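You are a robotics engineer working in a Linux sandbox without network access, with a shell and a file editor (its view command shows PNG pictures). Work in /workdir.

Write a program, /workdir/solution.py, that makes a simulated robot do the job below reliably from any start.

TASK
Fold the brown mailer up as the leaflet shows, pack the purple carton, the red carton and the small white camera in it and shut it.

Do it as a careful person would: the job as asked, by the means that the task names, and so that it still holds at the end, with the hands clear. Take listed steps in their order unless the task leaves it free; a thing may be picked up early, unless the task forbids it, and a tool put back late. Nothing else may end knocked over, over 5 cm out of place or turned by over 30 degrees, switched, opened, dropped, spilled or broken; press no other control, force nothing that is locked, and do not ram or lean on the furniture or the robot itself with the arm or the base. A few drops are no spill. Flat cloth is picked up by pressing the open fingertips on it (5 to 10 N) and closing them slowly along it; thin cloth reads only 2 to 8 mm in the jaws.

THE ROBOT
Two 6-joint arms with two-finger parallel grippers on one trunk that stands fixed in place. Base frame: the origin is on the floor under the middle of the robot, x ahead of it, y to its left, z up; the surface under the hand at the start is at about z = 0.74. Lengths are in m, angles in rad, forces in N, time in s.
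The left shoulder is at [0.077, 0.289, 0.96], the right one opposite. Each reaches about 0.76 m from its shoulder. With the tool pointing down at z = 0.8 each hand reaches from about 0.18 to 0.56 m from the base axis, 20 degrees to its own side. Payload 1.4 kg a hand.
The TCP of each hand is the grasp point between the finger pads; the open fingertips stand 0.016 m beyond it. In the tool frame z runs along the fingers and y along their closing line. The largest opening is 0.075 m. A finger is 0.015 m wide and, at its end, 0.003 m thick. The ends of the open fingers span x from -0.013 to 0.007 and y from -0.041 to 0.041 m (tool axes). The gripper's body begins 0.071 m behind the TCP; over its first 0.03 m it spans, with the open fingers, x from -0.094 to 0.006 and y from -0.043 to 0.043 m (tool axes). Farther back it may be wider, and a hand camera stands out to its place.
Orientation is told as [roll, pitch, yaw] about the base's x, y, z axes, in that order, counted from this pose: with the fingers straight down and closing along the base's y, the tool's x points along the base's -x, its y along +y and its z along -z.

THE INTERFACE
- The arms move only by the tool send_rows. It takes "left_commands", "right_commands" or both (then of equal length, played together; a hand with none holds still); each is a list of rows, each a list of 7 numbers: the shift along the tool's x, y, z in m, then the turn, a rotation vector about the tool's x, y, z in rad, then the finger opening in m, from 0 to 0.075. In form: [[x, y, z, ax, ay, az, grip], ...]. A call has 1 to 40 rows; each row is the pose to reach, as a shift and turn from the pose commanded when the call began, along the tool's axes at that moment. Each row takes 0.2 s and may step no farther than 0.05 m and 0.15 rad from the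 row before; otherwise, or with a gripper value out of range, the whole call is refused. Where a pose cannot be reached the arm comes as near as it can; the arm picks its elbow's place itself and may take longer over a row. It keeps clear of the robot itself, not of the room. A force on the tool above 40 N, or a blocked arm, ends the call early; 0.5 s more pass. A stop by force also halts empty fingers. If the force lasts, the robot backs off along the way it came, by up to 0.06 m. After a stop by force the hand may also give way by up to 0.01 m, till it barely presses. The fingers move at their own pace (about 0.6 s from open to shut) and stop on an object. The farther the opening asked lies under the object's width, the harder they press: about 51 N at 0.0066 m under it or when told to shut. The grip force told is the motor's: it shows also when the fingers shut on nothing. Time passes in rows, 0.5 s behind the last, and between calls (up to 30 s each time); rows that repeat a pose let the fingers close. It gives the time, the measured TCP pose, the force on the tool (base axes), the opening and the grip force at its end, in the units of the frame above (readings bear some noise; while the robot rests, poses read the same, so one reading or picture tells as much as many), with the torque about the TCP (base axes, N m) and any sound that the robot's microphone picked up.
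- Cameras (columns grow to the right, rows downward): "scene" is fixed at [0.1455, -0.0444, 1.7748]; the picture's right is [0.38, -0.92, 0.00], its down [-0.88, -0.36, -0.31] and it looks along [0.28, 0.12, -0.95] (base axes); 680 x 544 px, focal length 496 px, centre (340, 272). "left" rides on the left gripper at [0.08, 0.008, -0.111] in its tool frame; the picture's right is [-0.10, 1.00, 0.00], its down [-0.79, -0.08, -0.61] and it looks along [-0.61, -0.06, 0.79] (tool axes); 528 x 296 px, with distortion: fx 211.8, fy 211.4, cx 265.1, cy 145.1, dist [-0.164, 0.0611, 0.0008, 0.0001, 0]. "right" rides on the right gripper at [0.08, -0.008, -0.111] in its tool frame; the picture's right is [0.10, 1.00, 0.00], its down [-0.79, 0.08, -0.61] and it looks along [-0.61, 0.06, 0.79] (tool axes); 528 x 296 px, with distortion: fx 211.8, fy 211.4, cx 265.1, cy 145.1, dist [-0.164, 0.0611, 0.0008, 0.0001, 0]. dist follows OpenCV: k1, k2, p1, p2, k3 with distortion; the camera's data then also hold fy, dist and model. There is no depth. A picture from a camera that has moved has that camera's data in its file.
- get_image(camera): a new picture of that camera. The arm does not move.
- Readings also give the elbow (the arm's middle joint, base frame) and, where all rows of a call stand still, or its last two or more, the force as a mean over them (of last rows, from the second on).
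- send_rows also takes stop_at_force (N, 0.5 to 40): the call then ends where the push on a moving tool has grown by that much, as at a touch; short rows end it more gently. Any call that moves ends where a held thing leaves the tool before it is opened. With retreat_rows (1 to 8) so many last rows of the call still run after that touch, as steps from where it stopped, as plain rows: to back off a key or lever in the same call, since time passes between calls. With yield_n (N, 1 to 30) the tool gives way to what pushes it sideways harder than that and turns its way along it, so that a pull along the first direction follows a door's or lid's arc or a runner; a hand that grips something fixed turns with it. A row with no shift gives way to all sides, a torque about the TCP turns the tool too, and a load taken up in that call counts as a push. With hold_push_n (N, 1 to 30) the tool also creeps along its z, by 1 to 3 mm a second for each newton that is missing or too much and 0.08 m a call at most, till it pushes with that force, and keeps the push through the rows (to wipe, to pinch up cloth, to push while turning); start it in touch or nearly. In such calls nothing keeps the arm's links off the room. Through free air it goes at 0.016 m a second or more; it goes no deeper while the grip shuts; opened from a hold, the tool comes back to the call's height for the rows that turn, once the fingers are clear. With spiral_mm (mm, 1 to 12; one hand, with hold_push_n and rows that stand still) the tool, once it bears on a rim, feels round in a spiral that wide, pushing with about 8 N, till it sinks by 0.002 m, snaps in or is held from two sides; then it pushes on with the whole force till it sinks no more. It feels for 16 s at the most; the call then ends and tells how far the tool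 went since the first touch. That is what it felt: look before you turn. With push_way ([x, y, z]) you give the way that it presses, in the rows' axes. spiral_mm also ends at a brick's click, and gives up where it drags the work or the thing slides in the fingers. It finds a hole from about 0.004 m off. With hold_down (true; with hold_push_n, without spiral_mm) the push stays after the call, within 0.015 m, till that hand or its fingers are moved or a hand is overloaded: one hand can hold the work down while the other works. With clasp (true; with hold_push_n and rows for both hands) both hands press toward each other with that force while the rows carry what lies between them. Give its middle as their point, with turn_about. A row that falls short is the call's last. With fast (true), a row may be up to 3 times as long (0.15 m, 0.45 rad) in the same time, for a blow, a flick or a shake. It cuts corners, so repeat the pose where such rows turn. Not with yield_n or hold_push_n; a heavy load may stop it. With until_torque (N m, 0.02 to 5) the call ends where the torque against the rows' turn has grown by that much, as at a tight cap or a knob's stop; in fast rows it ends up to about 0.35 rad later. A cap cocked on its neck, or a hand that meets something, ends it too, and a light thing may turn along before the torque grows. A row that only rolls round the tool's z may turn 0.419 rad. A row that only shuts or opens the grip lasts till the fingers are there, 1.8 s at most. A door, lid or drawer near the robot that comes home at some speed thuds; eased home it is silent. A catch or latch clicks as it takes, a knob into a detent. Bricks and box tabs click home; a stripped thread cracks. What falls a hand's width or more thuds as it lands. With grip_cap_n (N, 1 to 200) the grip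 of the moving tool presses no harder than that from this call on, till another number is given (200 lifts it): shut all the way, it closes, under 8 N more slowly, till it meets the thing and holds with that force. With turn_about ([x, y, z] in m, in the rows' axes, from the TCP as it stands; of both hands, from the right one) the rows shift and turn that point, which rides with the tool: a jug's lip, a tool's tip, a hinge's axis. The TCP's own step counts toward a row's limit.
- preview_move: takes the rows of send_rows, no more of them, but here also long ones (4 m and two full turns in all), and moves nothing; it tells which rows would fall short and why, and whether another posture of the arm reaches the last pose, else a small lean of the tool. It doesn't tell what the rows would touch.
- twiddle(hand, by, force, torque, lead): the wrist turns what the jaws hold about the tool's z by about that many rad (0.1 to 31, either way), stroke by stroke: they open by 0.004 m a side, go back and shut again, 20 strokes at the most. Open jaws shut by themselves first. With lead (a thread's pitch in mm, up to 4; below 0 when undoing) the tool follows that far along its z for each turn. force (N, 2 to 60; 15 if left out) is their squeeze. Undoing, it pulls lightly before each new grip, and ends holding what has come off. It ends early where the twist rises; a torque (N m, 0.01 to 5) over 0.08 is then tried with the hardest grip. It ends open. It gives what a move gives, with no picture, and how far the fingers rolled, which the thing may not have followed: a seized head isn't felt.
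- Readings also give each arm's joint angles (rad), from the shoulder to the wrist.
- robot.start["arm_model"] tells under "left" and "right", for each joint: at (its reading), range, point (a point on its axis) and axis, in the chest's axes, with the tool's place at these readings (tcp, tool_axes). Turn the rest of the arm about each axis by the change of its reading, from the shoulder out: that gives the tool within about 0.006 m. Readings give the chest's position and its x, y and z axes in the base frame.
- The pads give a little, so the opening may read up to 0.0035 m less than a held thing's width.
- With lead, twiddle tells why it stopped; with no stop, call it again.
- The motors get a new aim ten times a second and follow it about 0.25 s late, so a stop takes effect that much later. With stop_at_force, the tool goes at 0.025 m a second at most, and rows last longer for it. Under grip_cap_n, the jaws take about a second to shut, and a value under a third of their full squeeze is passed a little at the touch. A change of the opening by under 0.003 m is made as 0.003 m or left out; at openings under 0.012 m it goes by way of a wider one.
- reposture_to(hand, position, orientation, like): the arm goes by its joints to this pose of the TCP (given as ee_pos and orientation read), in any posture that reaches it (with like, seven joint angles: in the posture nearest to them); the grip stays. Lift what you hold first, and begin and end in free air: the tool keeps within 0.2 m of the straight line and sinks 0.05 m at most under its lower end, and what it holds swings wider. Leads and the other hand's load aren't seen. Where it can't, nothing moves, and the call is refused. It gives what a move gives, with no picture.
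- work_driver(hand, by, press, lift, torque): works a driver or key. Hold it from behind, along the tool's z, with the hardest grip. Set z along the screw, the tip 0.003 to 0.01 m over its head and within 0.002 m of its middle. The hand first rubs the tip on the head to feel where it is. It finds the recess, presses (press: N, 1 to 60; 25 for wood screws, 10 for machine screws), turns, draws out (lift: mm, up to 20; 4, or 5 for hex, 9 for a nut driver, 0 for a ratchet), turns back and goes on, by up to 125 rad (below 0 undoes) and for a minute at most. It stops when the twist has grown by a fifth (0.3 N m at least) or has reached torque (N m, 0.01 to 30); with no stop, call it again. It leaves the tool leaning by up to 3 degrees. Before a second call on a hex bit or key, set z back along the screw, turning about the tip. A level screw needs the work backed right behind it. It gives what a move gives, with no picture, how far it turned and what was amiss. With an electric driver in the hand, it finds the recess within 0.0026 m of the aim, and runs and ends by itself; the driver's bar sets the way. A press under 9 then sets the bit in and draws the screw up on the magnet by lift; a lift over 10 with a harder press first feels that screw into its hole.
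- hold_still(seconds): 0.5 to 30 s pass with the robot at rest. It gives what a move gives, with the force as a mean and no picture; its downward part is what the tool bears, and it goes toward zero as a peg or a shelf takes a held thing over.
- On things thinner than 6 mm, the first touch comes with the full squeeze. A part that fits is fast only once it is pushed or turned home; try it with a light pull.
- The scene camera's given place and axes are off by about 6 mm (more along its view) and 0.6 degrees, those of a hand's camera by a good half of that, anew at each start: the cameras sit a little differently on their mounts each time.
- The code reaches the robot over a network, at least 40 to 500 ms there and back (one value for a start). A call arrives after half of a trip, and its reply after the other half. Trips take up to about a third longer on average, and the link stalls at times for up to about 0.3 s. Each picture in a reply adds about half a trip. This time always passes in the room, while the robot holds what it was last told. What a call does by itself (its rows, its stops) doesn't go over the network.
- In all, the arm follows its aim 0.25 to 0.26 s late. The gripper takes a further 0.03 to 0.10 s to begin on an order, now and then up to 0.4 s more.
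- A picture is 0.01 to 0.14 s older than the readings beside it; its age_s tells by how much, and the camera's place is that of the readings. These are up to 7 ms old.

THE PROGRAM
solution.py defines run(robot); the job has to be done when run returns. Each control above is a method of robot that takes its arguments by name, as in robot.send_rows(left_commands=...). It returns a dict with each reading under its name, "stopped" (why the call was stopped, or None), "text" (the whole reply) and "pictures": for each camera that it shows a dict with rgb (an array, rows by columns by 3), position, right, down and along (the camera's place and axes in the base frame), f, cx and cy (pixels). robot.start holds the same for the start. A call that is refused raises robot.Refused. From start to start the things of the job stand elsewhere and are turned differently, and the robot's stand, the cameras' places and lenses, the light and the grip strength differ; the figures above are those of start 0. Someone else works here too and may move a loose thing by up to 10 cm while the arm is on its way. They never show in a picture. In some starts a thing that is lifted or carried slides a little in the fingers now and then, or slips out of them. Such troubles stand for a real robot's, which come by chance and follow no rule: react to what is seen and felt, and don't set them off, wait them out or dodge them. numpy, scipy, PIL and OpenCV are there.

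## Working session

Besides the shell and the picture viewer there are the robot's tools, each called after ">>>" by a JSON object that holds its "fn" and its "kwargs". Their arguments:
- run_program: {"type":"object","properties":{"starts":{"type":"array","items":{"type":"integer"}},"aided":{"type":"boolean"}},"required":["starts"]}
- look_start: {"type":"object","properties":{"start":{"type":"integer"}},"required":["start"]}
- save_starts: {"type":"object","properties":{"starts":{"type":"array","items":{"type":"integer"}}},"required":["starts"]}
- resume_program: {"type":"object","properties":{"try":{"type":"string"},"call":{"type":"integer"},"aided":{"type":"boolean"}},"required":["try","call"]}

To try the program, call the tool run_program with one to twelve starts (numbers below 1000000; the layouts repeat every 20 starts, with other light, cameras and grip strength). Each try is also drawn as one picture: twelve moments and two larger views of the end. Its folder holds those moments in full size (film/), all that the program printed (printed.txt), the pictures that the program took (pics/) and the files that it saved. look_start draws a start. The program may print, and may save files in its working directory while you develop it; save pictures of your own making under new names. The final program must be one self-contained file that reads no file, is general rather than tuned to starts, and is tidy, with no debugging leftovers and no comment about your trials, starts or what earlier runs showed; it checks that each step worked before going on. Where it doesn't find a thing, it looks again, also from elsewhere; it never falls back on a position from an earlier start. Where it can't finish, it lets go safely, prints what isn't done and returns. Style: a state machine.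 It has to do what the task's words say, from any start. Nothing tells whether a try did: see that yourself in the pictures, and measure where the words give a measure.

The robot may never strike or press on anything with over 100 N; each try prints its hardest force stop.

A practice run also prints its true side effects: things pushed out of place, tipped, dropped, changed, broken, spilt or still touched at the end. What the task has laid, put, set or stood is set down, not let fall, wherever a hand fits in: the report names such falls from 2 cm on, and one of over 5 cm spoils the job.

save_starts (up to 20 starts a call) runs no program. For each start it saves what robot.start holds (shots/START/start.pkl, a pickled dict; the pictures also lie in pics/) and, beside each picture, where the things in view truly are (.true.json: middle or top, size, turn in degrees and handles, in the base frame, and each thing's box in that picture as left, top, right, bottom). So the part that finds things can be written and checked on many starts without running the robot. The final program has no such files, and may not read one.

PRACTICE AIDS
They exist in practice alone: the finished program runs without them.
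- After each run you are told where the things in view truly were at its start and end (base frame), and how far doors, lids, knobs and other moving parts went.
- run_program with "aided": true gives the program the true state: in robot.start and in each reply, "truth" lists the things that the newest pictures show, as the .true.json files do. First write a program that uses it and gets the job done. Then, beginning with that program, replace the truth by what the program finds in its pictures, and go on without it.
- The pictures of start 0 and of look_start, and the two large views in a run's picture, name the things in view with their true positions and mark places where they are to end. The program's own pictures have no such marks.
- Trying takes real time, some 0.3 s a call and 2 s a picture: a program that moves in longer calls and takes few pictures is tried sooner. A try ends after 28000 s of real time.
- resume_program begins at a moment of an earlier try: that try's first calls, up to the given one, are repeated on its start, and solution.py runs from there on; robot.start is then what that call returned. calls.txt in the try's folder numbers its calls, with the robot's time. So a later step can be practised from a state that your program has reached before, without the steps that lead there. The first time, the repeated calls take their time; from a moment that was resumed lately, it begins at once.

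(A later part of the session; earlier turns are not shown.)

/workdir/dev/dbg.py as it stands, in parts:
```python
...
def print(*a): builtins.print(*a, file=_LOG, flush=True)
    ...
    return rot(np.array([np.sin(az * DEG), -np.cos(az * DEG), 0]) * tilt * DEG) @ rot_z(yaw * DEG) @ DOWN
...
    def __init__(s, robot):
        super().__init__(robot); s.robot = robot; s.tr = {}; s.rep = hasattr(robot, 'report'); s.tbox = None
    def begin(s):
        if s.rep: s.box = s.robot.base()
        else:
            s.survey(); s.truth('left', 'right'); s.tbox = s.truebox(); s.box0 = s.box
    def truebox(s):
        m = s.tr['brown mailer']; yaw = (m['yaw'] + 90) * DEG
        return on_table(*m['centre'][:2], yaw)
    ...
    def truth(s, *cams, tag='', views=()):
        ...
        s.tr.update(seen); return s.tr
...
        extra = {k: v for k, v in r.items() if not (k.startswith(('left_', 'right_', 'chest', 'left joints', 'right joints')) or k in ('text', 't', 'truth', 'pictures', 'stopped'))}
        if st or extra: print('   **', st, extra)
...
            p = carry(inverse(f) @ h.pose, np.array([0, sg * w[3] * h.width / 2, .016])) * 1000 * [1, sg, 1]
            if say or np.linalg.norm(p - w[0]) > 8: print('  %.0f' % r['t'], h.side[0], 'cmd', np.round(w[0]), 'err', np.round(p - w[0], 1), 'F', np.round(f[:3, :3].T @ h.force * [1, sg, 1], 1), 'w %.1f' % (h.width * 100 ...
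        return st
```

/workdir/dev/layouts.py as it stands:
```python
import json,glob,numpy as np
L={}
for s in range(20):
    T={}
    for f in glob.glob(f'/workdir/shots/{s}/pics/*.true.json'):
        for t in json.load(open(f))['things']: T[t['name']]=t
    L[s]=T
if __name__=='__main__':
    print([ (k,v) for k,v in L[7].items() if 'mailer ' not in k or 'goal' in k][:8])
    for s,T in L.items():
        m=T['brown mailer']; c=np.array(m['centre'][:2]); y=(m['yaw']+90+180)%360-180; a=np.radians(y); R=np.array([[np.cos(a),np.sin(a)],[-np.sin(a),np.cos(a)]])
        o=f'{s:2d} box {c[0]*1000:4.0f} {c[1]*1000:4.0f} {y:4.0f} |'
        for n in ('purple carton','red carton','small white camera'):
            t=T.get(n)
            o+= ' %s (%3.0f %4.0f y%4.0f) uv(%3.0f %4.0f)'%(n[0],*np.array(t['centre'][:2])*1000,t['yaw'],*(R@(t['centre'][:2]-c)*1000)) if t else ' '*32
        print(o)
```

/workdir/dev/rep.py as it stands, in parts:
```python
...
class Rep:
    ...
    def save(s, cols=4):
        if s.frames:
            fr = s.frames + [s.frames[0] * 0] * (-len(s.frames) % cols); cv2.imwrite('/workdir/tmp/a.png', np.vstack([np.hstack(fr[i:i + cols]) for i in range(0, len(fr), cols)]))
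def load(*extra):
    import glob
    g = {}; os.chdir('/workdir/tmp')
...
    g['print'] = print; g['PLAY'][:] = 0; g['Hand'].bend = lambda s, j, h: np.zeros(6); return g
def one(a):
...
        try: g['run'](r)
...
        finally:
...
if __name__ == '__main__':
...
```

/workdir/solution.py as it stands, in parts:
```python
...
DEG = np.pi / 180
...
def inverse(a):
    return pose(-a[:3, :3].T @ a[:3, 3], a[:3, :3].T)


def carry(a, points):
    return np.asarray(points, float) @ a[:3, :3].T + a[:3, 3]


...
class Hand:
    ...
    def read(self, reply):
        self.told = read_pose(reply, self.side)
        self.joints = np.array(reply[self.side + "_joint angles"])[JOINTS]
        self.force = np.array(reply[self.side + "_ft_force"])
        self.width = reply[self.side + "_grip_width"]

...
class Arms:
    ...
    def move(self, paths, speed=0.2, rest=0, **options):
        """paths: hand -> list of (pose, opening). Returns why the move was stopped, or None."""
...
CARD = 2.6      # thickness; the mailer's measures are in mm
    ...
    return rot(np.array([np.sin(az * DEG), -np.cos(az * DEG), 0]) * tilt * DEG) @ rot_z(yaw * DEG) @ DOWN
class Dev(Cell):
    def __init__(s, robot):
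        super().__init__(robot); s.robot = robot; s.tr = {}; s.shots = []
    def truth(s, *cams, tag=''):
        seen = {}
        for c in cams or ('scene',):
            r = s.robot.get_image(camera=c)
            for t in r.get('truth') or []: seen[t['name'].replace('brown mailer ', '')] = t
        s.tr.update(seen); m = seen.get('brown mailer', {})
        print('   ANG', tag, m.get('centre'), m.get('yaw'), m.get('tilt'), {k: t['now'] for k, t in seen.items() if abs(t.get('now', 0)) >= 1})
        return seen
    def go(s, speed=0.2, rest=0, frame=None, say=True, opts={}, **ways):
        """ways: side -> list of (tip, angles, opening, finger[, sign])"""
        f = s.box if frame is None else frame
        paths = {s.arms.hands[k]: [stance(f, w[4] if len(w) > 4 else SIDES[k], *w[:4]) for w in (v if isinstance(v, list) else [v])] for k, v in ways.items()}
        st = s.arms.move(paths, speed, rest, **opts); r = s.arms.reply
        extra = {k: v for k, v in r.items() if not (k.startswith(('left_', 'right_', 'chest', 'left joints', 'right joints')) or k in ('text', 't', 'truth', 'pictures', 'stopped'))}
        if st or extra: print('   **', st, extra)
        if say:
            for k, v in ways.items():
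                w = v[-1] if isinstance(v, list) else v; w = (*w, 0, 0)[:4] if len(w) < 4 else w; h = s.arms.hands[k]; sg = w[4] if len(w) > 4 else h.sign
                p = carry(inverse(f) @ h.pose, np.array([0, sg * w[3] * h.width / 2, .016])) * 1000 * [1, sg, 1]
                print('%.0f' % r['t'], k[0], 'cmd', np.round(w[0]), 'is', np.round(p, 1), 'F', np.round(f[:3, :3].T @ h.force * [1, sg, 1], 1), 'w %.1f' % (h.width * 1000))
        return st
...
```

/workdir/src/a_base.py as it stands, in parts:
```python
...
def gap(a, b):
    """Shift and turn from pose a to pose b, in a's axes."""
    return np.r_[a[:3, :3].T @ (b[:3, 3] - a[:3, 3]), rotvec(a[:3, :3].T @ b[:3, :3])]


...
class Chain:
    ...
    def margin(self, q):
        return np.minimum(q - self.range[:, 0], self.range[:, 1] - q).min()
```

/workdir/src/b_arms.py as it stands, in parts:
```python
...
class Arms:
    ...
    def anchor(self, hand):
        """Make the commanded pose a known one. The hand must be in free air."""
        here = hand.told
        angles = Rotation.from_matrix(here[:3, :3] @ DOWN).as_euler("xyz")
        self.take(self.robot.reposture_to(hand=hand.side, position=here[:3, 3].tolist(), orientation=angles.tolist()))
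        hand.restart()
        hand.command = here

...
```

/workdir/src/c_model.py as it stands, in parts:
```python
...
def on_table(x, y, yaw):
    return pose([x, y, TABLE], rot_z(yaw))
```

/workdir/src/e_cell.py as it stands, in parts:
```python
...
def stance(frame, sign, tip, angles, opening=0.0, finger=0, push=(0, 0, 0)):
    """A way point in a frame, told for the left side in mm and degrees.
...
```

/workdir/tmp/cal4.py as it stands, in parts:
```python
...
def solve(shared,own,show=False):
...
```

```bash
cd /workdir
python3 - <<'E'
import re
s=open('dev/rep.py').read()
s=s[:s.index('def load(')]+'''def load(*extra):
    import glob
    g = {}; os.chdir('/workdir/tmp')
    for f in sorted(glob.glob('/workdir/src/[a-y]_*.py')) + ['/workdir/dev/dbg.py'] + [f'/workdir/dev/{e}.py' for e in extra]: exec(compile(open(f).read(), f, 'exec'), g)
    g['print'] = print; g['PLAY'][:] = 0; g['Hand'].bend = lambda s, j, h: np.zeros(6); return g
def one(a):
    import io, contextlib, traceback
    i, spec = a; out = io.StringIO()
    with contextlib.redirect_stdout(out):
        g = load(sys.argv[1]); su = dict(g.get('SETUP', {})); b = list(su.get('box', (.355, .03, 0)))
        for kv in spec.split(','):
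            if '=' not in kv: b[1] = float(kv)
            elif kv[:2] == 'x=': b[0] = float(kv[2:])
            elif kv[:4] == 'yaw=': b[2] = float(kv[4:])
            elif kv[0].isupper(): g[kv.split('=')[0]] = eval(kv.split('=')[1])
            else: su[kv.split('=')[0]] = eval(kv.split('=')[1])
        su.update(box=b); su.setdefault('yt', b[1] - .39); r = Rep(**su); print('==', spec)
        try: g['run'](r)
        except g['Trouble'] as e: print('TROUBLE', e, [f.lineno for f in traceback.extract_tb(e.__traceback__) if 'src/f' in f.filename or 'dev/r' in f.filename][1:])
        finally:
            if i == 0: r.save(g.get('COLS', 4))
    return out.getvalue()
if __name__ == '__main__':
    import multiprocessing
    with multiprocessing.Pool(2) as p:
        for o in p.imap(one, list(enumerate(sys.argv[2:] or ['0.04']))): print(o, end='')
'''
open('dev/rep.py','w').write(s)
E
cat > dev/mk.sh <<'E'
#!/bin/bash
cd /workdir; cat src/[a-y]_*.py dev/dbg.py $(for e in "$@"; do echo dev/$e.py; done) > solution.py; python3 -m py_compile solution.py
E
cat >> src/e_cell.py <<'E'

    def go(self, ways, speed=0.2, frame=None, **options):
        """Move hands along way points: tuples of stance()'s arguments, each told for the hand's own side."""
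        frame = self.box if frame is None else frame
        paths = {hand: [stance(frame, hand.sign, *point) for point in points] for hand, points in ways.items()}
        return self.arms.move(paths, speed, **options)

    def note(self, tag):
        pass
E
cat > src/f_steps.py <<'E'


# ---------------------------------------------------------------- folding

PRESS = 18      # N with which one hand holds the mailer down


def swing(angle, along, off):
    """Point on a flap folded by angle, as (distance outward from its crease, height); off is towards its outer face."""
    c, s = np.cos(angle * DEG), np.sin(angle * DEG)
    return along * c + off * s, CARD / 2 + along * s - off * c


def resistance(angle, length):
    """Torque in N mm that folds a crease of this length, in mm, to an angle."""
    return 1.3 * length * min(angle + 10, 0.44 * angle + 24) * DEG


class Folder(Cell):
    def pin(self, hand, u, v, angles):
        """Hold the mailer's bottom down with the closed fingers."""
        self.go({hand: [((u, v, 100), angles), ((u, v, 14), angles)]})
        self.go({hand: [((u, v, 3), angles), ((u, v, 3), angles, 0, 0, (0, 0, -PRESS))]}, 0.06)
        self.pinned = (hand, u, v, angles)

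    def unpin(self, *then):
        hand, u, v, angles = self.pinned
        self.go({hand: [((u, v, 3), angles), ((u, v, 25), angles), *then]})

    def fold_front(self):
        hand, v, level = self.left, 60, (0, 4, -90)
        self.go({hand: [((-125, v, 130), level, 60, -1)]})
        self.pin(self.right, 35, 25, (-90, 25, -90))
        self.go({hand: [((-138, v, 14), level, 60, -1)]})
        self.go({hand: [((-138, v, 1), level, 60, -1, (0, 0, -2)), ((-132, v, 1), level, 60, -1, (5, 0, -2))]}, 0.04)
        self.go({hand: [((-131, v, 12), level, 60, -1, (5, 0, 0)), ((-125, v, 30), level, 60, -1, (4, 0, 1))]}, 0.12)
        self.note("lift")
        self.go({hand: [((-138, v, 33), level, 60, -1), ((-139, v, 4), level, 60, -1)]}, 0.1)
        self.note("off")

        def arc(angle, squeeze, load=1):
            out, up = swing(angle, 60, 3) if angle > 90 else np.array(swing(angle, 70.5, 1.3)) - [0, 10]
            c, s = np.cos(angle * DEG), np.sin(angle * DEG)
            force = load * resistance(angle, 200) / 65
            share = min(1, angle / 90)
            return ((-61.5 - out, v, up), (-40 * share, 4 + 16 * share, -90), 60 - 30 * share, -1,
                    (force * s + squeeze * c, 0, force * c - squeeze * s))

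        self.go({hand: [arc(angle, 3) for angle in (12, 25, 40, 55, 70, 85, 100, 112, 125)]}, 0.07)
        self.note("125*")
        self.unpin(((50, 120, 100), (-90, 25, -90)))
        self.go({hand: [arc(140, 4), arc(155, 3), arc(170, 1)]}, 0.07)
        self.note("170*")
        self.go({hand: [arc(angle, 0, 0) for angle in (150, 130, 110, 90)] + [((-85, v, 70), (-40, 20, -90), 30, -1), ((-85, v, 110), (-40, 20, -90), 30, -1)]}, 0.12)
        self.note("rest*")
E
python3 - <<'E'
s=open('/workdir/dev/dbg.py').read()
s=s.replace('class Dev(Cell):','VIEWS = ((170, 25), (90, 10)); QUIET = False\nclass Dev(Folder):')
s=s[:s.index('    def go(s,')]+'''    def note(s, tag):
        if s.rep and QUIET and tag[:4] != 'rest': return
        s.truth(tag=tag, views=VIEWS if '*' in tag else ())
    def go(s, ways, speed=0.2, frame=None, say=False, **opts):
        st = super().go(ways, speed, frame, **opts); r = s.arms.reply; f = s.box if frame is None else frame
        extra = {k: v for k, v in r.items() if not (k.startswith(('left_', 'right_', 'chest', 'left joints', 'right joints')) or k in ('text', 't', 'truth', 'pictures', 'stopped'))}
        if st or extra: print('   **', st, extra)
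        for h, v in ways.items():
            w = (*v[-1], 0, 0); sg = h.sign
            p = carry(inverse(f) @ h.pose, np.array([0, sg * w[3] * h.width / 2, .016])) * 1000 * [1, sg, 1]
            if say or np.linalg.norm(p - w[0]) > 8: print('  %.0f' % r['t'], h.side[0], 'cmd', np.round(w[0]), 'err', np.round(p - w[0], 1), 'F', np.round(f[:3, :3].T @ h.force * [1, sg, 1], 1), 'w %.1f' % (h.width * 1000))
        return st
'''
open('/workdir/dev/dbg.py','w').write(s)
E
cat > dev/r2.py <<'E'
SETUP=dict(box=(.36,.03,0))
def run(robot):
    c=Dev(robot); c.begin(); c.fold_front()
E
time python3 dev/rep.py r2 0.04 -0.05,QUIET=1 0.13,QUIET=1
```

```text
== 0.04
lift     box 361 40 z-0 yaw -0 | front=25[-0..25] | Rtip-/base:7 Rtip+/base:8 Ltip-/table:6 Ltip-/front:5
off     box 361 40 z-0 yaw -0 | front=7[7..26] | Rtip-/base:6 Rtip+/base:6 Ltip-/front:3
125*     box 362 41 z-0 yaw -1 | front=118[6..118] | Rtip-/base:13 Rtip+/base:12 Ltip-/front:7 !Lfin+~Rrail=1
  22 l cmd [-3. 60. 15.] err [-35.5  12.8 -13.3] F [-10.1   3.3   9.5] w 30.4
170*     box 399 29 z-0 yaw -2 | front=70[68..118] | Rtip-/base:12 Rtip+/base:11 Ltip-/front:7 Lfin+/Rrail:8 Lrail/Rrail:3 leaflet/lwing:4 Lfin-/front:4 Ltip-/table:6 !Lfin+~Rrail=0 !Lrail~Rrail=0
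rest*     box 404 22 z3 yaw -1 | front=62[62..70] back=3 lid=3 | leaflet/lwing:2 Ltip-/table:6 Lfin-/front:2
== -0.05,QUIET=1
  22 l cmd [-3. 60. 15.] err [-32.8  15.4 -13.3] F [-9.8  5.5  9.4] w 30.4
rest*     box 407 -71 z3 yaw -0 | front=63[-0..119] back=2 lid=3 | Rtip-/base:11 Rtip+/base:11 Ltip-/table:8 Ltip-/front:6 Lfin+/Rrail:3 leaflet/lwing:4 Lfin-/front:4 !Lj5~Rj4=15 !Lj5~Rfore=13 !Lfin+~Rrail=-0 !Lrail~Rrail=0
== 0.13,QUIET=1
  22 l cmd [-3. 60. 15.] err [-39.9   7.8 -13.2] F [-10.5   1.    9.8] w 30.4
rest*     box 401 117 z3 yaw -2 | front=60[-0..115] back=3 lid=3 | Rtip-/base:13 Rtip+/base:12 Ltip-/front:8 Lfin+/Rrail:10 leaflet/lwing:4 Lfin-/front:4 Lrail/Rrail:22 Ltip-/table:6 !Lfin+~Rrail=0 !Lrail~Rrail=0
real	0m5.858s
user	0m8.429s
sys	0m0.327s
```

View /workdir/tmp/a.png

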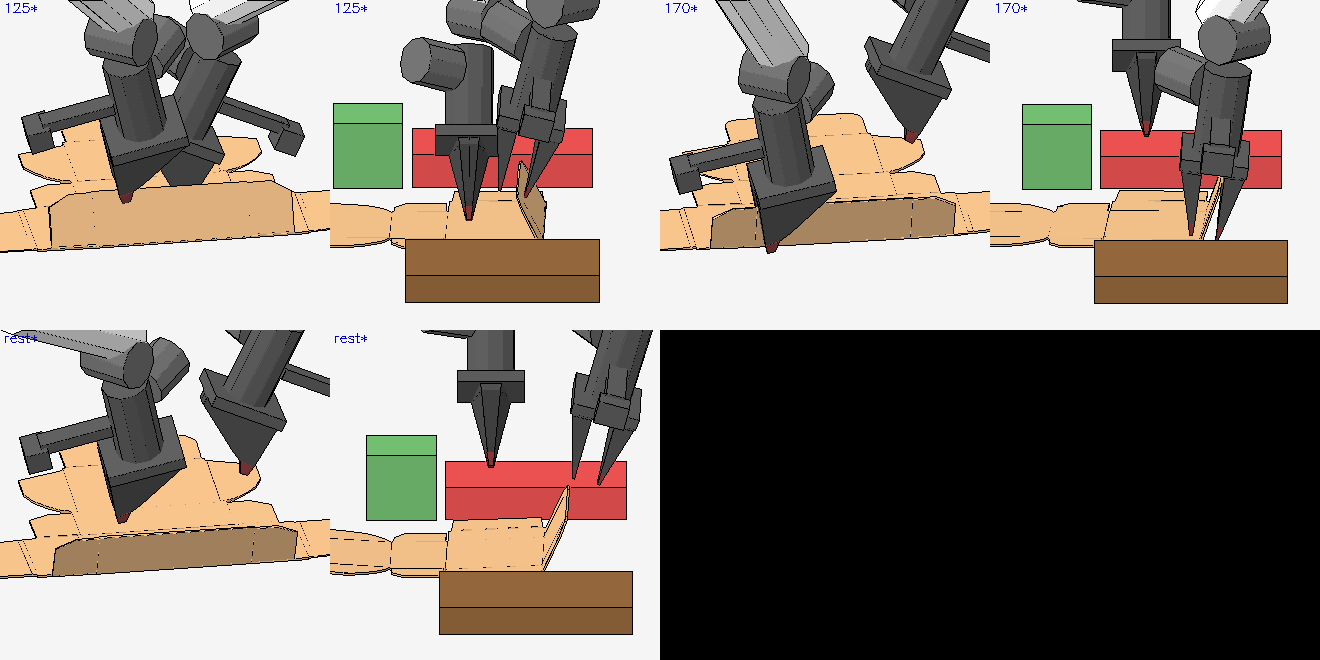

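```bash
cd /workdir && python3 - <<'E'
s=open('src/f_steps.py').read()
s=s[:s.index('    def fold_front')]+'''    def fold_front(self):
        hand, v, level = self.right, 35, (0, 4, -90)
        self.pin(self.left, 50, 0, (-90, 30, -90))
        self.go({hand: [((-125, v, 130), level, 60, -1), ((-138, v, 14), level, 60, -1)]})
        self.go({hand: [((-138, v, 1), level, 60, -1, (0, 0, -2)), ((-132, v, 1), level, 60, -1, (5, 0, -2))]}, 0.04)
        self.go({hand: [((-131, v, 12), level, 60, -1, (5, 0, 0)), ((-125, v, 30), level, 60, -1, (4, 0, 1))]}, 0.12)
        self.note("lift")
        self.go({hand: [((-138, v, 33), level, 60, -1), ((-139, v, 4), level, 60, -1)]}, 0.1)
        self.note("off")

        def arc(angle, squeeze, load=1):
            c, s = np.cos(angle * DEG), np.sin(angle * DEG)
            blend = np.clip((angle - 40) / 50, 0, 1)
            out, up = (1 - blend) * (np.array(swing(angle, 70.5, 1.3)) - [0, 10]) + blend * np.array(swing(angle, 58, 1.3))
            force = load * resistance(angle, 200) / 60
            share = min(1, angle / 110)
            return ((-61.5 - out, v, up), (-20 * share, 4 + 28 * share, -90), 60 - 38 * share, -1,
                    (force * s + squeeze * c, 0, force * c - squeeze * s))

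        self.go({hand: [arc(angle, 2) for angle in (12, 25, 40, 55, 70, 85, 100, 112, 125)]}, 0.07)
        self.note("125*")
        self.go({hand: [arc(140, 1), arc(155, 1), arc(170, 0)]}, 0.07)
        self.note("170*")
        self.go({hand: [arc(angle, 0, 0) for angle in (150, 130, 110, 90)] + [((-85, v, 70), (-20, 25, -90), 30, -1), ((-85, v, 110), (-20, 20, -90), 30, -1)]}, 0.12)
        self.unpin(((50, 120, 100), (-90, 25, -90)))
        self.note("rest*")
'''
open('src/f_steps.py','w').write(s)
E
time python3 dev/rep.py r2 0.04 -0.05,QUIET=1 0.13,QUIET=1 0.04,QUIET=1,k=2,mu=.35
```

```text
== 0.04
lift     box 360 40 z-0 yaw 0 | front=25[-0..25] | Ltip+/base:7 Ltip-/base:7 Rtip-/table:9 Rtip-/front:4 !Lfore~Rj5=1
off     box 360 40 z-0 yaw 0 | front=7[7..26] | Ltip+/base:8 Ltip-/base:8 Rtip-/front:2
125*     box 360 40 z-0 yaw 0 | front=127[7..127] | Ltip+/base:8 Ltip-/base:8 Rtip-/front:6
170*     box 360 40 z-0 yaw 0 | front=164[127..164] lFE=-73[-73..0] rFE=-73[-73..0] | Ltip+/base:7 Ltip-/base:7 Rtip-/front:17 lFE/louter:7 rFE/router:7 base/lFE:90 base/rFE:90 !Lrail~Rrail=9 !Lrail~Rfin+=0
rest*     box 360 40 z-0 yaw 0 | front=87[87..164] lFE=-41[-73..-41] rFE=-41[-73..-41] | base/lFE:59 base/rFE:59 Ltip+/base:8 Ltip-/base:8 Rtip-/front:13 !Lrail~Rrail=0 !Lrail~Rfin+=14
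== -0.05,QUIET=1
rest*     box 360 -50 z-0 yaw 0 | front=89[-0..167] lFE=-47[-79..0] rFE=-47[-79..0] | Ltip+/base:8 Ltip-/base:8 Rtip-/table:3 Rtip-/front:17 base/lFE:91 base/rFE:91 lFE/louter:7 rFE/router:7 !Lfore~Rj5=7 !Lrail~Rrail=0
== 0.13,QUIET=1
  9 r cmd [-138   35   14] err [ -6.3   7.4 -12.2] F [ 1.  -4.  -1.6] w 60.0
  18 r cmd [-5. 35. 13.] err [-0.5 -0.2 11.9] F [-8.   7.5 15.4] w 21.5
rest*     box 360 130 z-0 yaw 0 | front=85[-0..160] lFE=-31[-64..0] rFE=-31[-64..0] | Ltip+/base:23 Ltip-/base:14 Lfore/Rj5:22 Rtip-/table:6 Rtip-/front:16 base/lFE:87 base/rFE:87 lFE/louter:6 rFE/router:6 !Lfore~Rj5=-0 !Rfin-~shelf=13 !Lrail~Rrail=10 !Lrail~Rfin+=0
== 0.04,QUIET=1,k=2,mu=.35
  17 r cmd [-29.  35.  50.] err [-29.7   7.7 -16.6] F [-10.8   1.3   8. ] w 22.8
  18 r cmd [-5. 35. 13.] err [-40.5  11.5 -10.9] F [-15.2   7.8  18.9] w 22.6
rest*     box 372 35 z1 yaw 6 | front=41[-0..82] back=1[0..12] | Ltip+/base:13 Ltip-/base:30 Rtip-/table:16 Rtip-/front:11 Rfin-/front:7 !Lfore~Rj5=1
real	0m6.234s
user	0m10.291s
sys	0m0.140s
```

```bash
cd /workdir && python3 - <<'E'
s=open('src/f_steps.py').read()
s=s.replace("""        self.pin(self.left, 50, 0, (-90, 30, -90))
        self.go({hand: [((-125, v, 130), level, 60, -1), ((-138, v, 14), level, 60, -1)]})
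""","""        self.go({hand: [((-120, v + 40, 90), level, 60, -1), ((-136, v, 20), level, 60, -1)]})
        self.pin(other, 50, 0, (-90, 30, -90))
        self.go({hand: [((-138, v, 12), level, 60, -1)]})
""").replace("hand, v, level = self.right, 35, (0, 4, -90)","hand, other = self.both if self.box[1, 3] > 0.04 else self.both[::-1]\n        v, level = 40, (0, 4, -90)")
s=s.replace("self.unpin(((50, 120, 100), (-90, 25, -90)))","self.unpin(((60, 110, 60), (-90, 25, -90)), ((50, 120, 110), (-90, 25, -90)))")
open('src/f_steps.py','w').write(s)
s=open('dev/dbg.py').read()
s+='''    def dump(s, *names):
        B = inverse(s.truebox())
        for n in names:
            t = s.tr[n]; print('     ', n, np.round(carry(B, t['centre']) * 1000, 1), {k: v for k, v in t.items() if k not in ('name', 'box', 'centre')})
'''
open('dev/dbg.py','w').write(s)
E
cat > dev/e7.py <<'E'
class D2(Dev):
    def note(s,tag):
        super().note(tag)
        if '*' in tag: s.dump('front wall','left front ear')
def run(robot):
    c=D2(robot); c.begin(); c.go({c.left:[((0,150,150),(-90,20,-60),60)],c.right:[((0,150,150),(-90,20,-60),60)]}); c.fold_front()
E
python3 dev/rep.py r2 0.039,QUIET=1 0.041,QUIET=1 -0.05,QUIET=1 0.13,QUIET=1; dev/mk.sh e7
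```

```text
== 0.039,QUIET=1
rest*     box 360 39 z-0 yaw 0 | front=88[-0..164] lFE=-41[-74..0] rFE=-41[-74..0] | Ltip+/base:9 Ltip-/base:9 Rtip-/table:6 Rtip-/front:17 lFE/louter:7 rFE/router:7 base/lFE:89 base/rFE:89 !Lrail~Rrail=10
== 0.041,QUIET=1
rest*     box 360 41 z-0 yaw -0 | front=89[-0..167] lFE=-47[-79..0] rFE=-47[-79..0] | Rtip-/base:8 Rtip+/base:8 Ltip-/table:3 Ltip-/front:17 base/lFE:91 base/rFE:91 lFE/louter:7 rFE/router:7 !Lrail~Rrail=0
== -0.05,QUIET=1
rest*     box 360 -50 z-0 yaw 0 | front=89[-0..167] lFE=-47[-80..0] rFE=-47[-80..0] | Ltip+/base:8 Ltip-/base:8 Rtip-/table:5 Rtip-/front:17 base/lFE:91 base/rFE:91 lFE/louter:7 rFE/router:7 !Lrail~Rrail=10
== 0.13,QUIET=1
rest*     box 361 130 z-0 yaw -0 | front=90[-0..169] lFE=-51[-83..0] rFE=-51[-83..0] | Rtip-/base:8 Rtip+/base:8 Ltip-/front:18 Ltip-/table:1 base/lFE:93 base/rFE:93 lFE/louter:7 rFE/router:7 !Lrail~Rrail=9
```

>>> {"fn": "run_program", "kwargs": {"starts": [11], "aided": true}}

```text
start 11: the program crashed; ended at 0 s after 1 calls; force stops 0; side effects: none; picture: runs/010_start11/film.png
truly, at the start (base frame, m): brown mailer middle [0.369, 0.002, 0.741], turned -92.0 degrees; purple carton middle [0.495, -0.225, 0.748], turned -86.0 degrees; brown mailer inside top [0.373, 0.002, 0.743], turned -92.0 degrees; red carton middle [0.634, -0.232, 0.748], turned -119.0 degrees; small white camera middle [0.483, 0.225, 0.754], turned -85.0 degrees; brown mailer right wall top middle [0.363, -0.176, 0.741], turned to 0.0 degrees (shut 90.0, open 0.0); brown mailer right inner wall middle [0.362, -0.214, 0.741], turned to 0.0 degrees (shut 90.0, open 0.0); brown mailer left front ear middle [0.277, 0.133, 0.741], turned to -0.0 degrees (shut 90.0, open 0.0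); brown mailer right outer wall middle [0.364, -0.137, 0.741], turned to 0.0 degrees (shut 90.0, open 0.0); brown mailer left outer wall middle [0.373, 0.141, 0.741], turned to 0.0 degrees (shut 90.0, open 0.0); brown mailer left wall top middle [0.375, 0.18, 0.741], turned to 0.0 degrees (shut 90.0, open 0.0); brown mailer left inner wall middle [0.376, 0.218, 0.741], turned to 0.0 degrees (shut 90.0, open 0.0); brown mailer right front ear middle [0.269, -0.122, 0.741], turned to -0.0 degrees (shut 90.0, open 0.0); brown mailer right back ear middle [0.46, -0.129, 0.741], turned to 0.0 degrees (shut 90.0, open 0.0); brown mailer front wall middle [0.272, 0.005, 0.741], turned to 0.0 degrees (shut 90.0, open 0.0); travel bottle middle [0.495, -0.32, 0.782], turned -115.0 degrees
truly, at the end (base frame, m): brown mailer middle [0.369, 0.002, 0.741], turned -92.0 degrees; purple carton middle [0.495, -0.225, 0.748], turned -86.0 degrees; brown mailer inside top [0.373, 0.002, 0.743], turned -92.0 degrees; red carton middle [0.634, -0.232, 0.748], turned -119.0 degrees; small white camera middle [0.483, 0.225, 0.754], turned -85.0 degrees; brown mailer right wall top middle [0.363, -0.176, 0.741], turned to 0.0 degrees (shut 90.0, open 0.0); brown mailer right inner wall middle [0.362, -0.214, 0.741], turned to 0.0 degrees (shut 90.0, open 0.0); brown mailer left front ear middle [0.277, 0.133, 0.741], turned to -0.0 degrees (shut 90.0, open 0.0); brown mailer right outer wall middle [0.364, -0.137, 0.741], turned to 0.0 degrees (shut 90.0, open 0.0); brown mailer left outer wall middle [0.373, 0.141, 0.741], turned to 0.0 degrees (shut 90.0, open 0.0); brown mailer left wall top middle [0.375, 0.18, 0.741], turned to 0.0 degrees (shut 90.0, open 0.0); brown mailer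 left inner wall middle [0.376, 0.218, 0.741], turned to 0.0 degrees (shut 90.0, open 0.0); brown mailer right front ear middle [0.269, -0.122, 0.741], turned to -0.0 degrees (shut 90.0, open 0.0); brown mailer right back ear middle [0.46, -0.129, 0.741], turned to 0.0 degrees (shut 90.0, open 0.0); brown mailer front wall middle [0.272, 0.005, 0.741], turned to 0.0 degrees (shut 90.0, open 0.0); travel bottle middle [0.495, -0.32, 0.782], turned -115.0 degrees
truly, parts that move: brown mailer right wall top turns from 90 (shut) to 0 (open) degrees: 0 at the start, 0 to 0 on the way, 0 at the end; brown mailer right inner wall turns from 90 (shut) to 0 (open) degrees: 0 at the start, 0 to 0 on the way, 0 at the end; brown mailer left front ear turns from 90 (shut) to 0 (open) degrees: -0 at the start, -0 to -0 on the way, -0 at the end; brown mailer right outer wall turns from 90 (shut) to 0 (open) degrees: 0 at the start, 0 to 0 on the way, 0 at the end; brown mailer left outer wall turns from 90 (shut) to 0 (open) degrees: 0 at the start, 0 to 0 on the way, 0 at the end; brown mailer left wall top turns from 90 (shut) to 0 (open) degrees: 0 at the start, 0 to 0 on the way, 0 at the end; brown mailer left inner wall turns from 90 (shut) to 0 (open) degrees: 0 at the start, 0 to 0 on the way, 0 at the end; brown mailer right front ear turns from 90 (shut) to 0 (open) degrees: -0 at the start, -0 to -0 on the way, -0 at the end
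Traceback (most recent call last):
  File "solution.py", line 678, in run
    c=D2(robot); c.begin(); c.go({c.left:[((0,150,150),(-90,20,-60),60)],c.right:[((0,150,150),(-90,20,-60),60)]}); c.fold_front()
                 ~~~~~~~^^
  File "solution.py", line 635, in begin
    if s.rep: s.box = s.robot.base()
                      ~~~~~~~~~~~~^^
Refused: no such method
```

```bash
cd /workdir && sed -i "s/s.rep = hasattr(robot, 'report')/s.rep = type(robot).__name__ == 'Rep'/" dev/dbg.py && dev/mk.sh e7
```

```text
(no output)
```

>>> {"fn": "run_program", "kwargs": {"starts": [11], "aided": true}}

```text
start 11: the program ran to its end; ended at 47 s after 49 calls; force stops 1, the hardest at 43 N; side effects: none; picture: runs/011_start11/film.png
truly, at the start (base frame, m): brown mailer middle [0.369, 0.002, 0.741], turned -92.0 degrees; purple carton middle [0.495, -0.225, 0.748], turned -86.0 degrees; brown mailer inside top [0.373, 0.002, 0.743], turned -92.0 degrees; red carton middle [0.634, -0.232, 0.748], turned -119.0 degrees; small white camera middle [0.483, 0.225, 0.754], turned -85.0 degrees; brown mailer right wall top middle [0.363, -0.176, 0.741], turned to 0.0 degrees (shut 90.0, open 0.0); brown mailer right inner wall middle [0.362, -0.214, 0.741], turned to 0.0 degrees (shut 90.0, open 0.0); brown mailer left front ear middle [0.277, 0.133, 0.741], turned to -0.0 degrees (shut 90.0, open 0.0); brown mailer right outer wall middle [0.364, -0.137, 0.741], turned to 0.0 degrees (shut 90.0, open 0.0); brown mailer left outer wall middle [0.373, 0.141, 0.741], turned to 0.0 degrees (shut 90.0, open 0.0); brown mailer left wall top middle [0.375, 0.18, 0.741], turned to 0.0 degrees (shut 90.0, open 0.0); brown mailer left inner wall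 middle [0.376, 0.218, 0.741], turned to 0.0 degrees (shut 90.0, open 0.0); brown mailer right front ear middle [0.269, -0.122, 0.741], turned to -0.0 degrees (shut 90.0, open 0.0); brown mailer right back ear middle [0.46, -0.129, 0.741], turned to 0.0 degrees (shut 90.0, open 0.0); brown mailer front wall middle [0.272, 0.005, 0.741], turned to 0.0 degrees (shut 90.0, open 0.0); travel bottle middle [0.495, -0.32, 0.782], turned -115.0 degrees
truly, at the end (base frame, m): brown mailer middle [0.407, -0.001, 0.742], turned -84.0 degrees; purple carton middle [0.528, -0.222, 0.748], turned -86.0 degrees; brown mailer inside top [0.411, 0.0, 0.743], turned -84.0 degrees; red carton middle [0.634, -0.232, 0.748], turned -119.0 degrees; small white camera middle [0.483, 0.225, 0.754], turned -85.0 degrees; brown mailer front wall middle [0.311, -0.011, 0.742], turned to -0.1 degrees (shut 90.0, open 0.0); brown mailer right front ear middle [0.326, -0.138, 0.742], turned to 0.0 degrees (shut 90.0, open 0.0); brown mailer left back ear middle [0.488, 0.137, 0.742], turned to 0.1 degrees (shut 90.0, open 0.0); brown mailer left front ear middle [0.298, 0.116, 0.742], turned to -0.0 degrees (shut 90.0, open 0.0); brown mailer left outer wall middle [0.392, 0.137, 0.742], turned to 0.0 degrees (shut 90.0, open 0.0); brown mailer right outer wall middle [0.423, -0.139, 0.742], turned to 0.0 degrees (shut 90.0, open 0.0); brown mailer left wall top middle [0.388, 0.176, 0.742], turned to -0.0 degrees (shut 90.0, open 0.0); brown mailer back wall middle [0.504, 0.01, 0.741], turned to 0.0 degrees (shut 90.0, open 0.0); brown mailer left inner wall middle [0.384, 0.214, 0.742], turned to 0.0 degrees (shut 90.0, open 0.0); brown mailer right wall top middle [0.427, -0.177, 0.742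], turned to 0.0 degrees (shut 90.0, open 0.0); brown mailer left lid wing middle [0.586, 0.138, 0.742], turned to 0.0 degrees (shut 90.0, open 0.0)
truly, parts that move: brown mailer right wall top turns from 90 (shut) to 0 (open) degrees: 0 at the start, 0 to 0 on the way, 0 at the end; brown mailer right inner wall turns from 90 (shut) to 0 (open) degrees: 0 at the start, 0 to 0 on the way, 0 at the end; brown mailer left front ear turns from 90 (shut) to 0 (open) degrees: -0 at the start, -0 to -0 on the way, -0 at the end; brown mailer right outer wall turns from 90 (shut) to 0 (open) degrees: 0 at the start, 0 to 0.1 on the way, 0 at the end; brown mailer left outer wall turns from 90 (shut) to 0 (open) degrees: 0 at the start, 0 to 0 on the way, 0 at the end; brown mailer left wall top turns from 90 (shut) to 0 (open) degrees: 0 at the start, 0 to 0 on the way, -0 at the end; brown mailer left inner wall turns from 90 (shut) to 0 (open) degrees: 0 at the start, 0 to 0 on the way, 0 at the end; brown mailer right front ear turns from 90 (shut) to 0 (open) degrees: -0 at the start, -0 to -0 on the way, 0 at the end
```

```bash
cd /workdir && cat $(ls -d runs/* | tail -1)/out.txt
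```

```text
    box [0.369, 0.002, 0.741] -92.0 0 
   ** None {'right hand out of reach, approached as far as the arm can': 'row 4 (row 4: the arm would meet the other arm; short by 0.016 m and 0.052 rad)'}
   ** None {'right hand out of reach, approached as far as the arm can': 'row 1 (row 1: the arm would meet the other arm; short by 0.026 m and 0.035 rad)'}
  31 r cmd [-125   40   30] err [ -8.1   2.1 -28.1] F [-4.3  1.7  4.8] w 60.3
lift    box [0.369, 0.002, 0.741] -92.0 0 
off    box [0.369, 0.002, 0.741] -92.0 0 
  37 r cmd [-29.  40.  50.] err [-72.8  23.4 -46.8] F [-21.3   2.9  30.4] w 22.5
125*    box [0.39, -0.001, 0.741] -85.0 0 
      front wall [-96.4  -0.6   2. ] {'moves': 'turns', 'axis': [-0.09, 1.0, 0.0], 'pivot': [0.329, -0.007, 0.741], 'now': 0.3, 'shut_open': [90.0, 0.0]}
      left front ear [-95.3 126.8   2. ] {'handles': [[0.286, 0.139, 0.742]], 'moves': 'turns', 'axis': [1.0, 0.09, -0.01], 'pivot': [0.284, 0.089, 0.742], 'now': 0.0, 'shut_open': [90.0, 0.0]}
   ** stopped in row 6 (right hand): the force on the tool passed its limit at 43 N (the readings are from after the stop); the commanded pose is now the measured one {'stops so far': '1, the hardest at 43 N', 'stopped in row 6 (right hand)': 'the force on the tool passed its limit at 43 N (the readings are from after the stop); the commanded pose is now the measured one'}
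  40 r cmd [-5. 40. 13.] err [-102.    20.6   -8.8] F [-0.1 -1.   5.5] w 21.6
170*    box [0.391, -0.002, 0.741] -85.0 0 
      front wall [-97.3   0.5   2. ] {'moves': 'turns', 'axis': [-0.09, 1.0, 0.0], 'pivot': [0.329, -0.007, 0.741], 'now': 0.3, 'shut_open': [90.0, 0.0]}
      left front ear [-96.2 127.9   2. ] {'handles': [[0.286, 0.139, 0.742]], 'moves': 'turns', 'axis': [1.0, 0.09, -0.01], 'pivot': [0.284, 0.089, 0.742], 'now': 0.0, 'shut_open': [90.0, 0.0]}
   ** None {'stops so far': '1, the hardest at 43 N'}
   ** None {'stops so far': '1, the hardest at 43 N'}
  46 l cmd [ 50 120 110] err [ 38.9 -16.5  69.9] F [ 1.6 -0.7 -0.1] w 0.0
rest*    box [0.407, -0.001, 0.742] -84.0 0 
      front wall [-96.5   0.1   2. ] {'moves': 'turns', 'axis': [-0.11, 0.99, 0.0], 'pivot': [0.346, -0.007, 0.742], 'now': -0.1, 'shut_open': [90.0, 0.0]}
      left front ear [-96.2 127.8   2. ] {'handles': [[0.3, 0.138, 0.742]], 'moves': 'turns', 'axis': [0.99, 0.11, 0.0], 'pivot': [0.299, 0.088, 0.742], 'now': -0.0, 'shut_open': [90.0, 0.0]}
```

```bash
cd /workdir && cat > dev/e8.py <<'E'
import re
def run(robot):
    c=Dev(robot); c.box=on_table(.369,.002,0); rng=np.random.default_rng(1); data=[]
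    for h in c.both: c.arms.anchor(h)
    home=((-60,210,170),(-90,10,-45),60)
    c.go({c.left:[home],c.right:[home]})
    def probe(h,n,seed,tag):
        rng=np.random.default_rng(seed); o=c.left if h is c.right else c.right
        for i in range(n):
            for _ in range(50):
                T=stance(c.box,h.sign,(rng.uniform(-130,140),rng.uniform(-60,40),rng.uniform(10,120)),(rng.uniform(-110,10),rng.uniform(0,40),rng.uniform(-110,20)),60)[0]
                q=h.chain.solve(T,h.joints)
                if q is not None and h.chain.margin(q)>.1: break
            r=robot.preview_move(**{h.side+'_commands':[[*gap(h.command,T).tolist(),.06]]})
            if len(data)<4: print(r['text'])
            data.append(dict(tag=tag,side=h.side,start=h.command,target=T,q=h.joints,oq=o.joints,ocmd=o.command,ow=o.width,text=r['text']))
    H=(-90,30,-90)
    c.go({c.left:[((50,0,100),H),((50,0,6),H)]}); probe(c.right,40,1,'free')
    c.go({c.left:[((50,0,3),H),((50,0,3),H,0,0,(0,0,-18))]},.06); probe(c.right,40,1,'press')
    c.go({c.left:[((50,0,3),H),((50,0,30),H),((-40,30,60),(-40,15,0),60)]}); probe(c.right,50,2,'b')
    c.go({c.left:[home]})
    c.go({c.right:[((100,20,80),(-30,35,-30),30)]}); probe(c.left,50,3,'c')
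    c.go({c.right:[((-80,20,50),(0,5,-90),60)]}); probe(c.left,50,4,'d')
    pickle.dump((data,robot.start['arm_model']),open('probe.pkl','wb'))
E
dev/mk.sh e8
```

```text
(no output)
```

>>> {"fn": "run_program", "kwargs": {"starts": [11]}}

```text
start 11: the program ran to its end; ended at 42 s after 239 calls; force stops 0; side effects: none; picture: runs/012_start11/film.png
truly, at the start (base frame, m): brown mailer middle [0.369, 0.002, 0.741], turned -92.0 degrees; purple carton middle [0.495, -0.225, 0.748], turned -86.0 degrees; brown mailer inside top [0.373, 0.002, 0.743], turned -92.0 degrees; red carton middle [0.634, -0.232, 0.748], turned -119.0 degrees; small white camera middle [0.483, 0.225, 0.754], turned -85.0 degrees; brown mailer right wall top middle [0.363, -0.176, 0.741], turned to 0.0 degrees (shut 90.0, open 0.0); brown mailer right inner wall middle [0.362, -0.214, 0.741], turned to 0.0 degrees (shut 90.0, open 0.0); brown mailer left front ear middle [0.277, 0.133, 0.741], turned to -0.0 degrees (shut 90.0, open 0.0); brown mailer right outer wall middle [0.364, -0.137, 0.741], turned to 0.0 degrees (shut 90.0, open 0.0); brown mailer left outer wall middle [0.373, 0.141, 0.741], turned to 0.0 degrees (shut 90.0, open 0.0); brown mailer left wall top middle [0.375, 0.18, 0.741], turned to 0.0 degrees (shut 90.0, open 0.0); brown mailer left inner wall middle [0.376, 0.218, 0.741], turned to 0.0 degrees (shut 90.0, open 0.0); brown mailer right front ear middle [0.269, -0.122, 0.741], turned to -0.0 degrees (shut 90.0, open 0.0); brown mailer right back ear middle [0.46, -0.129, 0.741], turned to 0.0 degrees (shut 90.0, open 0.0); brown mailer front wall middle [0.272, 0.005, 0.741], turned to 0.0 degrees (shut 90.0, open 0.0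); travel bottle middle [0.495, -0.32, 0.782], turned -115.0 degrees
truly, at the end (base frame, m): brown mailer middle [0.369, 0.002, 0.741], turned -92.0 degrees; purple carton middle [0.495, -0.225, 0.748], turned -86.0 degrees; brown mailer inside top [0.373, 0.002, 0.743], turned -92.0 degrees; red carton middle [0.634, -0.232, 0.748], turned -119.0 degrees; small white camera middle [0.483, 0.225, 0.754], turned -85.0 degrees; brown mailer front wall middle [0.272, 0.005, 0.741], turned to 0.0 degrees (shut 90.0, open 0.0); brown mailer right front ear middle [0.269, -0.123, 0.741], turned to -0.0 degrees (shut 90.0, open 0.0); brown mailer right outer wall middle [0.364, -0.137, 0.742], turned to 0.0 degrees (shut 90.0, open 0.0); brown mailer left front ear middle [0.277, 0.132, 0.742], turned to 0.0 degrees (shut 90.0, open 0.0); brown mailer right wall top middle [0.363, -0.176, 0.742], turned to -0.0 degrees (shut 90.0, open 0.0); brown mailer back wall middle [0.466, -0.001, 0.742], turned to 0.0 degrees (shut 90.0, open 0.0); brown mailer left outer wall middle [0.373, 0.141, 0.742], turned to 0.0 degrees (shut 90.0, open 0.0); brown mailer left inner wall middle [0.376, 0.218, 0.742], turned to -0.0 degrees (shut 90.0, open 0.0); brown mailer left wall top middle [0.375, 0.18, 0.742], turned to -0.0 degrees (shut 90.0, open 0.0); brown mailer right back ear middle [0.46, -0.129, 0.742], turned to 0.0 degrees (shut 90.0, open 0.0); brown mailer right inner wall middle [0.362, -0.214, 0.742], turned to -0.0 degrees (shut 90.0, open 0.0)
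truly, parts that move: brown mailer right wall top turns from 90 (shut) to 0 (open) degrees: 0 at the start, 0 to 0 on the way, -0 at the end; brown mailer right inner wall turns from 90 (shut) to 0 (open) degrees: 0 at the start, 0 to 0 on the way, -0 at the end; brown mailer left front ear turns from 90 (shut) to 0 (open) degrees: -0 at the start, -0 to -0 on the way, 0 at the end; brown mailer right outer wall turns from 90 (shut) to 0 (open) degrees: 0 at the start, 0 to 0 on the way, 0 at the end; brown mailer left outer wall turns from 90 (shut) to 0 (open) degrees: 0 at the start, 0 to 0 on the way, 0 at the end; brown mailer left wall top turns from 90 (shut) to 0 (open) degrees: 0 at the start, 0 to 0 on the way, -0 at the end; brown mailer left inner wall turns from 90 (shut) to 0 (open) degrees: 0 at the start, 0 to 0 on the way, -0 at the end; brown mailer right front ear turns from 90 (shut) to 0 (open) degrees: -0 at the start, -0 to -0 on the way, -0 at the end
```

```bash
cd /workdir && cat $(ls -d runs/* | tail -1)/out.txt | cut -c1-600
```

```text
right hand would fall short: row 1 (row 1: the arm would meet the other arm; short by 0.073 m and 0.105 rad; no clear posture reaches the last pose from here; it does with the tool turned by [-0.297, -0.436, -0.052] rad about the base axes)
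right hand would fall short: row 1 (row 1: the arm would meet the other arm; short by 0.12 m and 0.157 rad; no clear posture reaches the last pose from here)
right hand would fall short: row 1 (row 1: the arm would meet the other arm; short by 0.073 m and 0.087 rad; no clear posture reaches the last pose from here; it does with the tool turned by [-0.279, -0.436, -0.052] rad about the base axes)
right hand would fall short: row 1 (row 1: the arm would meet the other arm; short by 0.024 m and 0.105 rad; no clear posture reaches the last pose from here; it does with the tool turned by [0.244, -0.07, 0.0] rad about the base axes)
```

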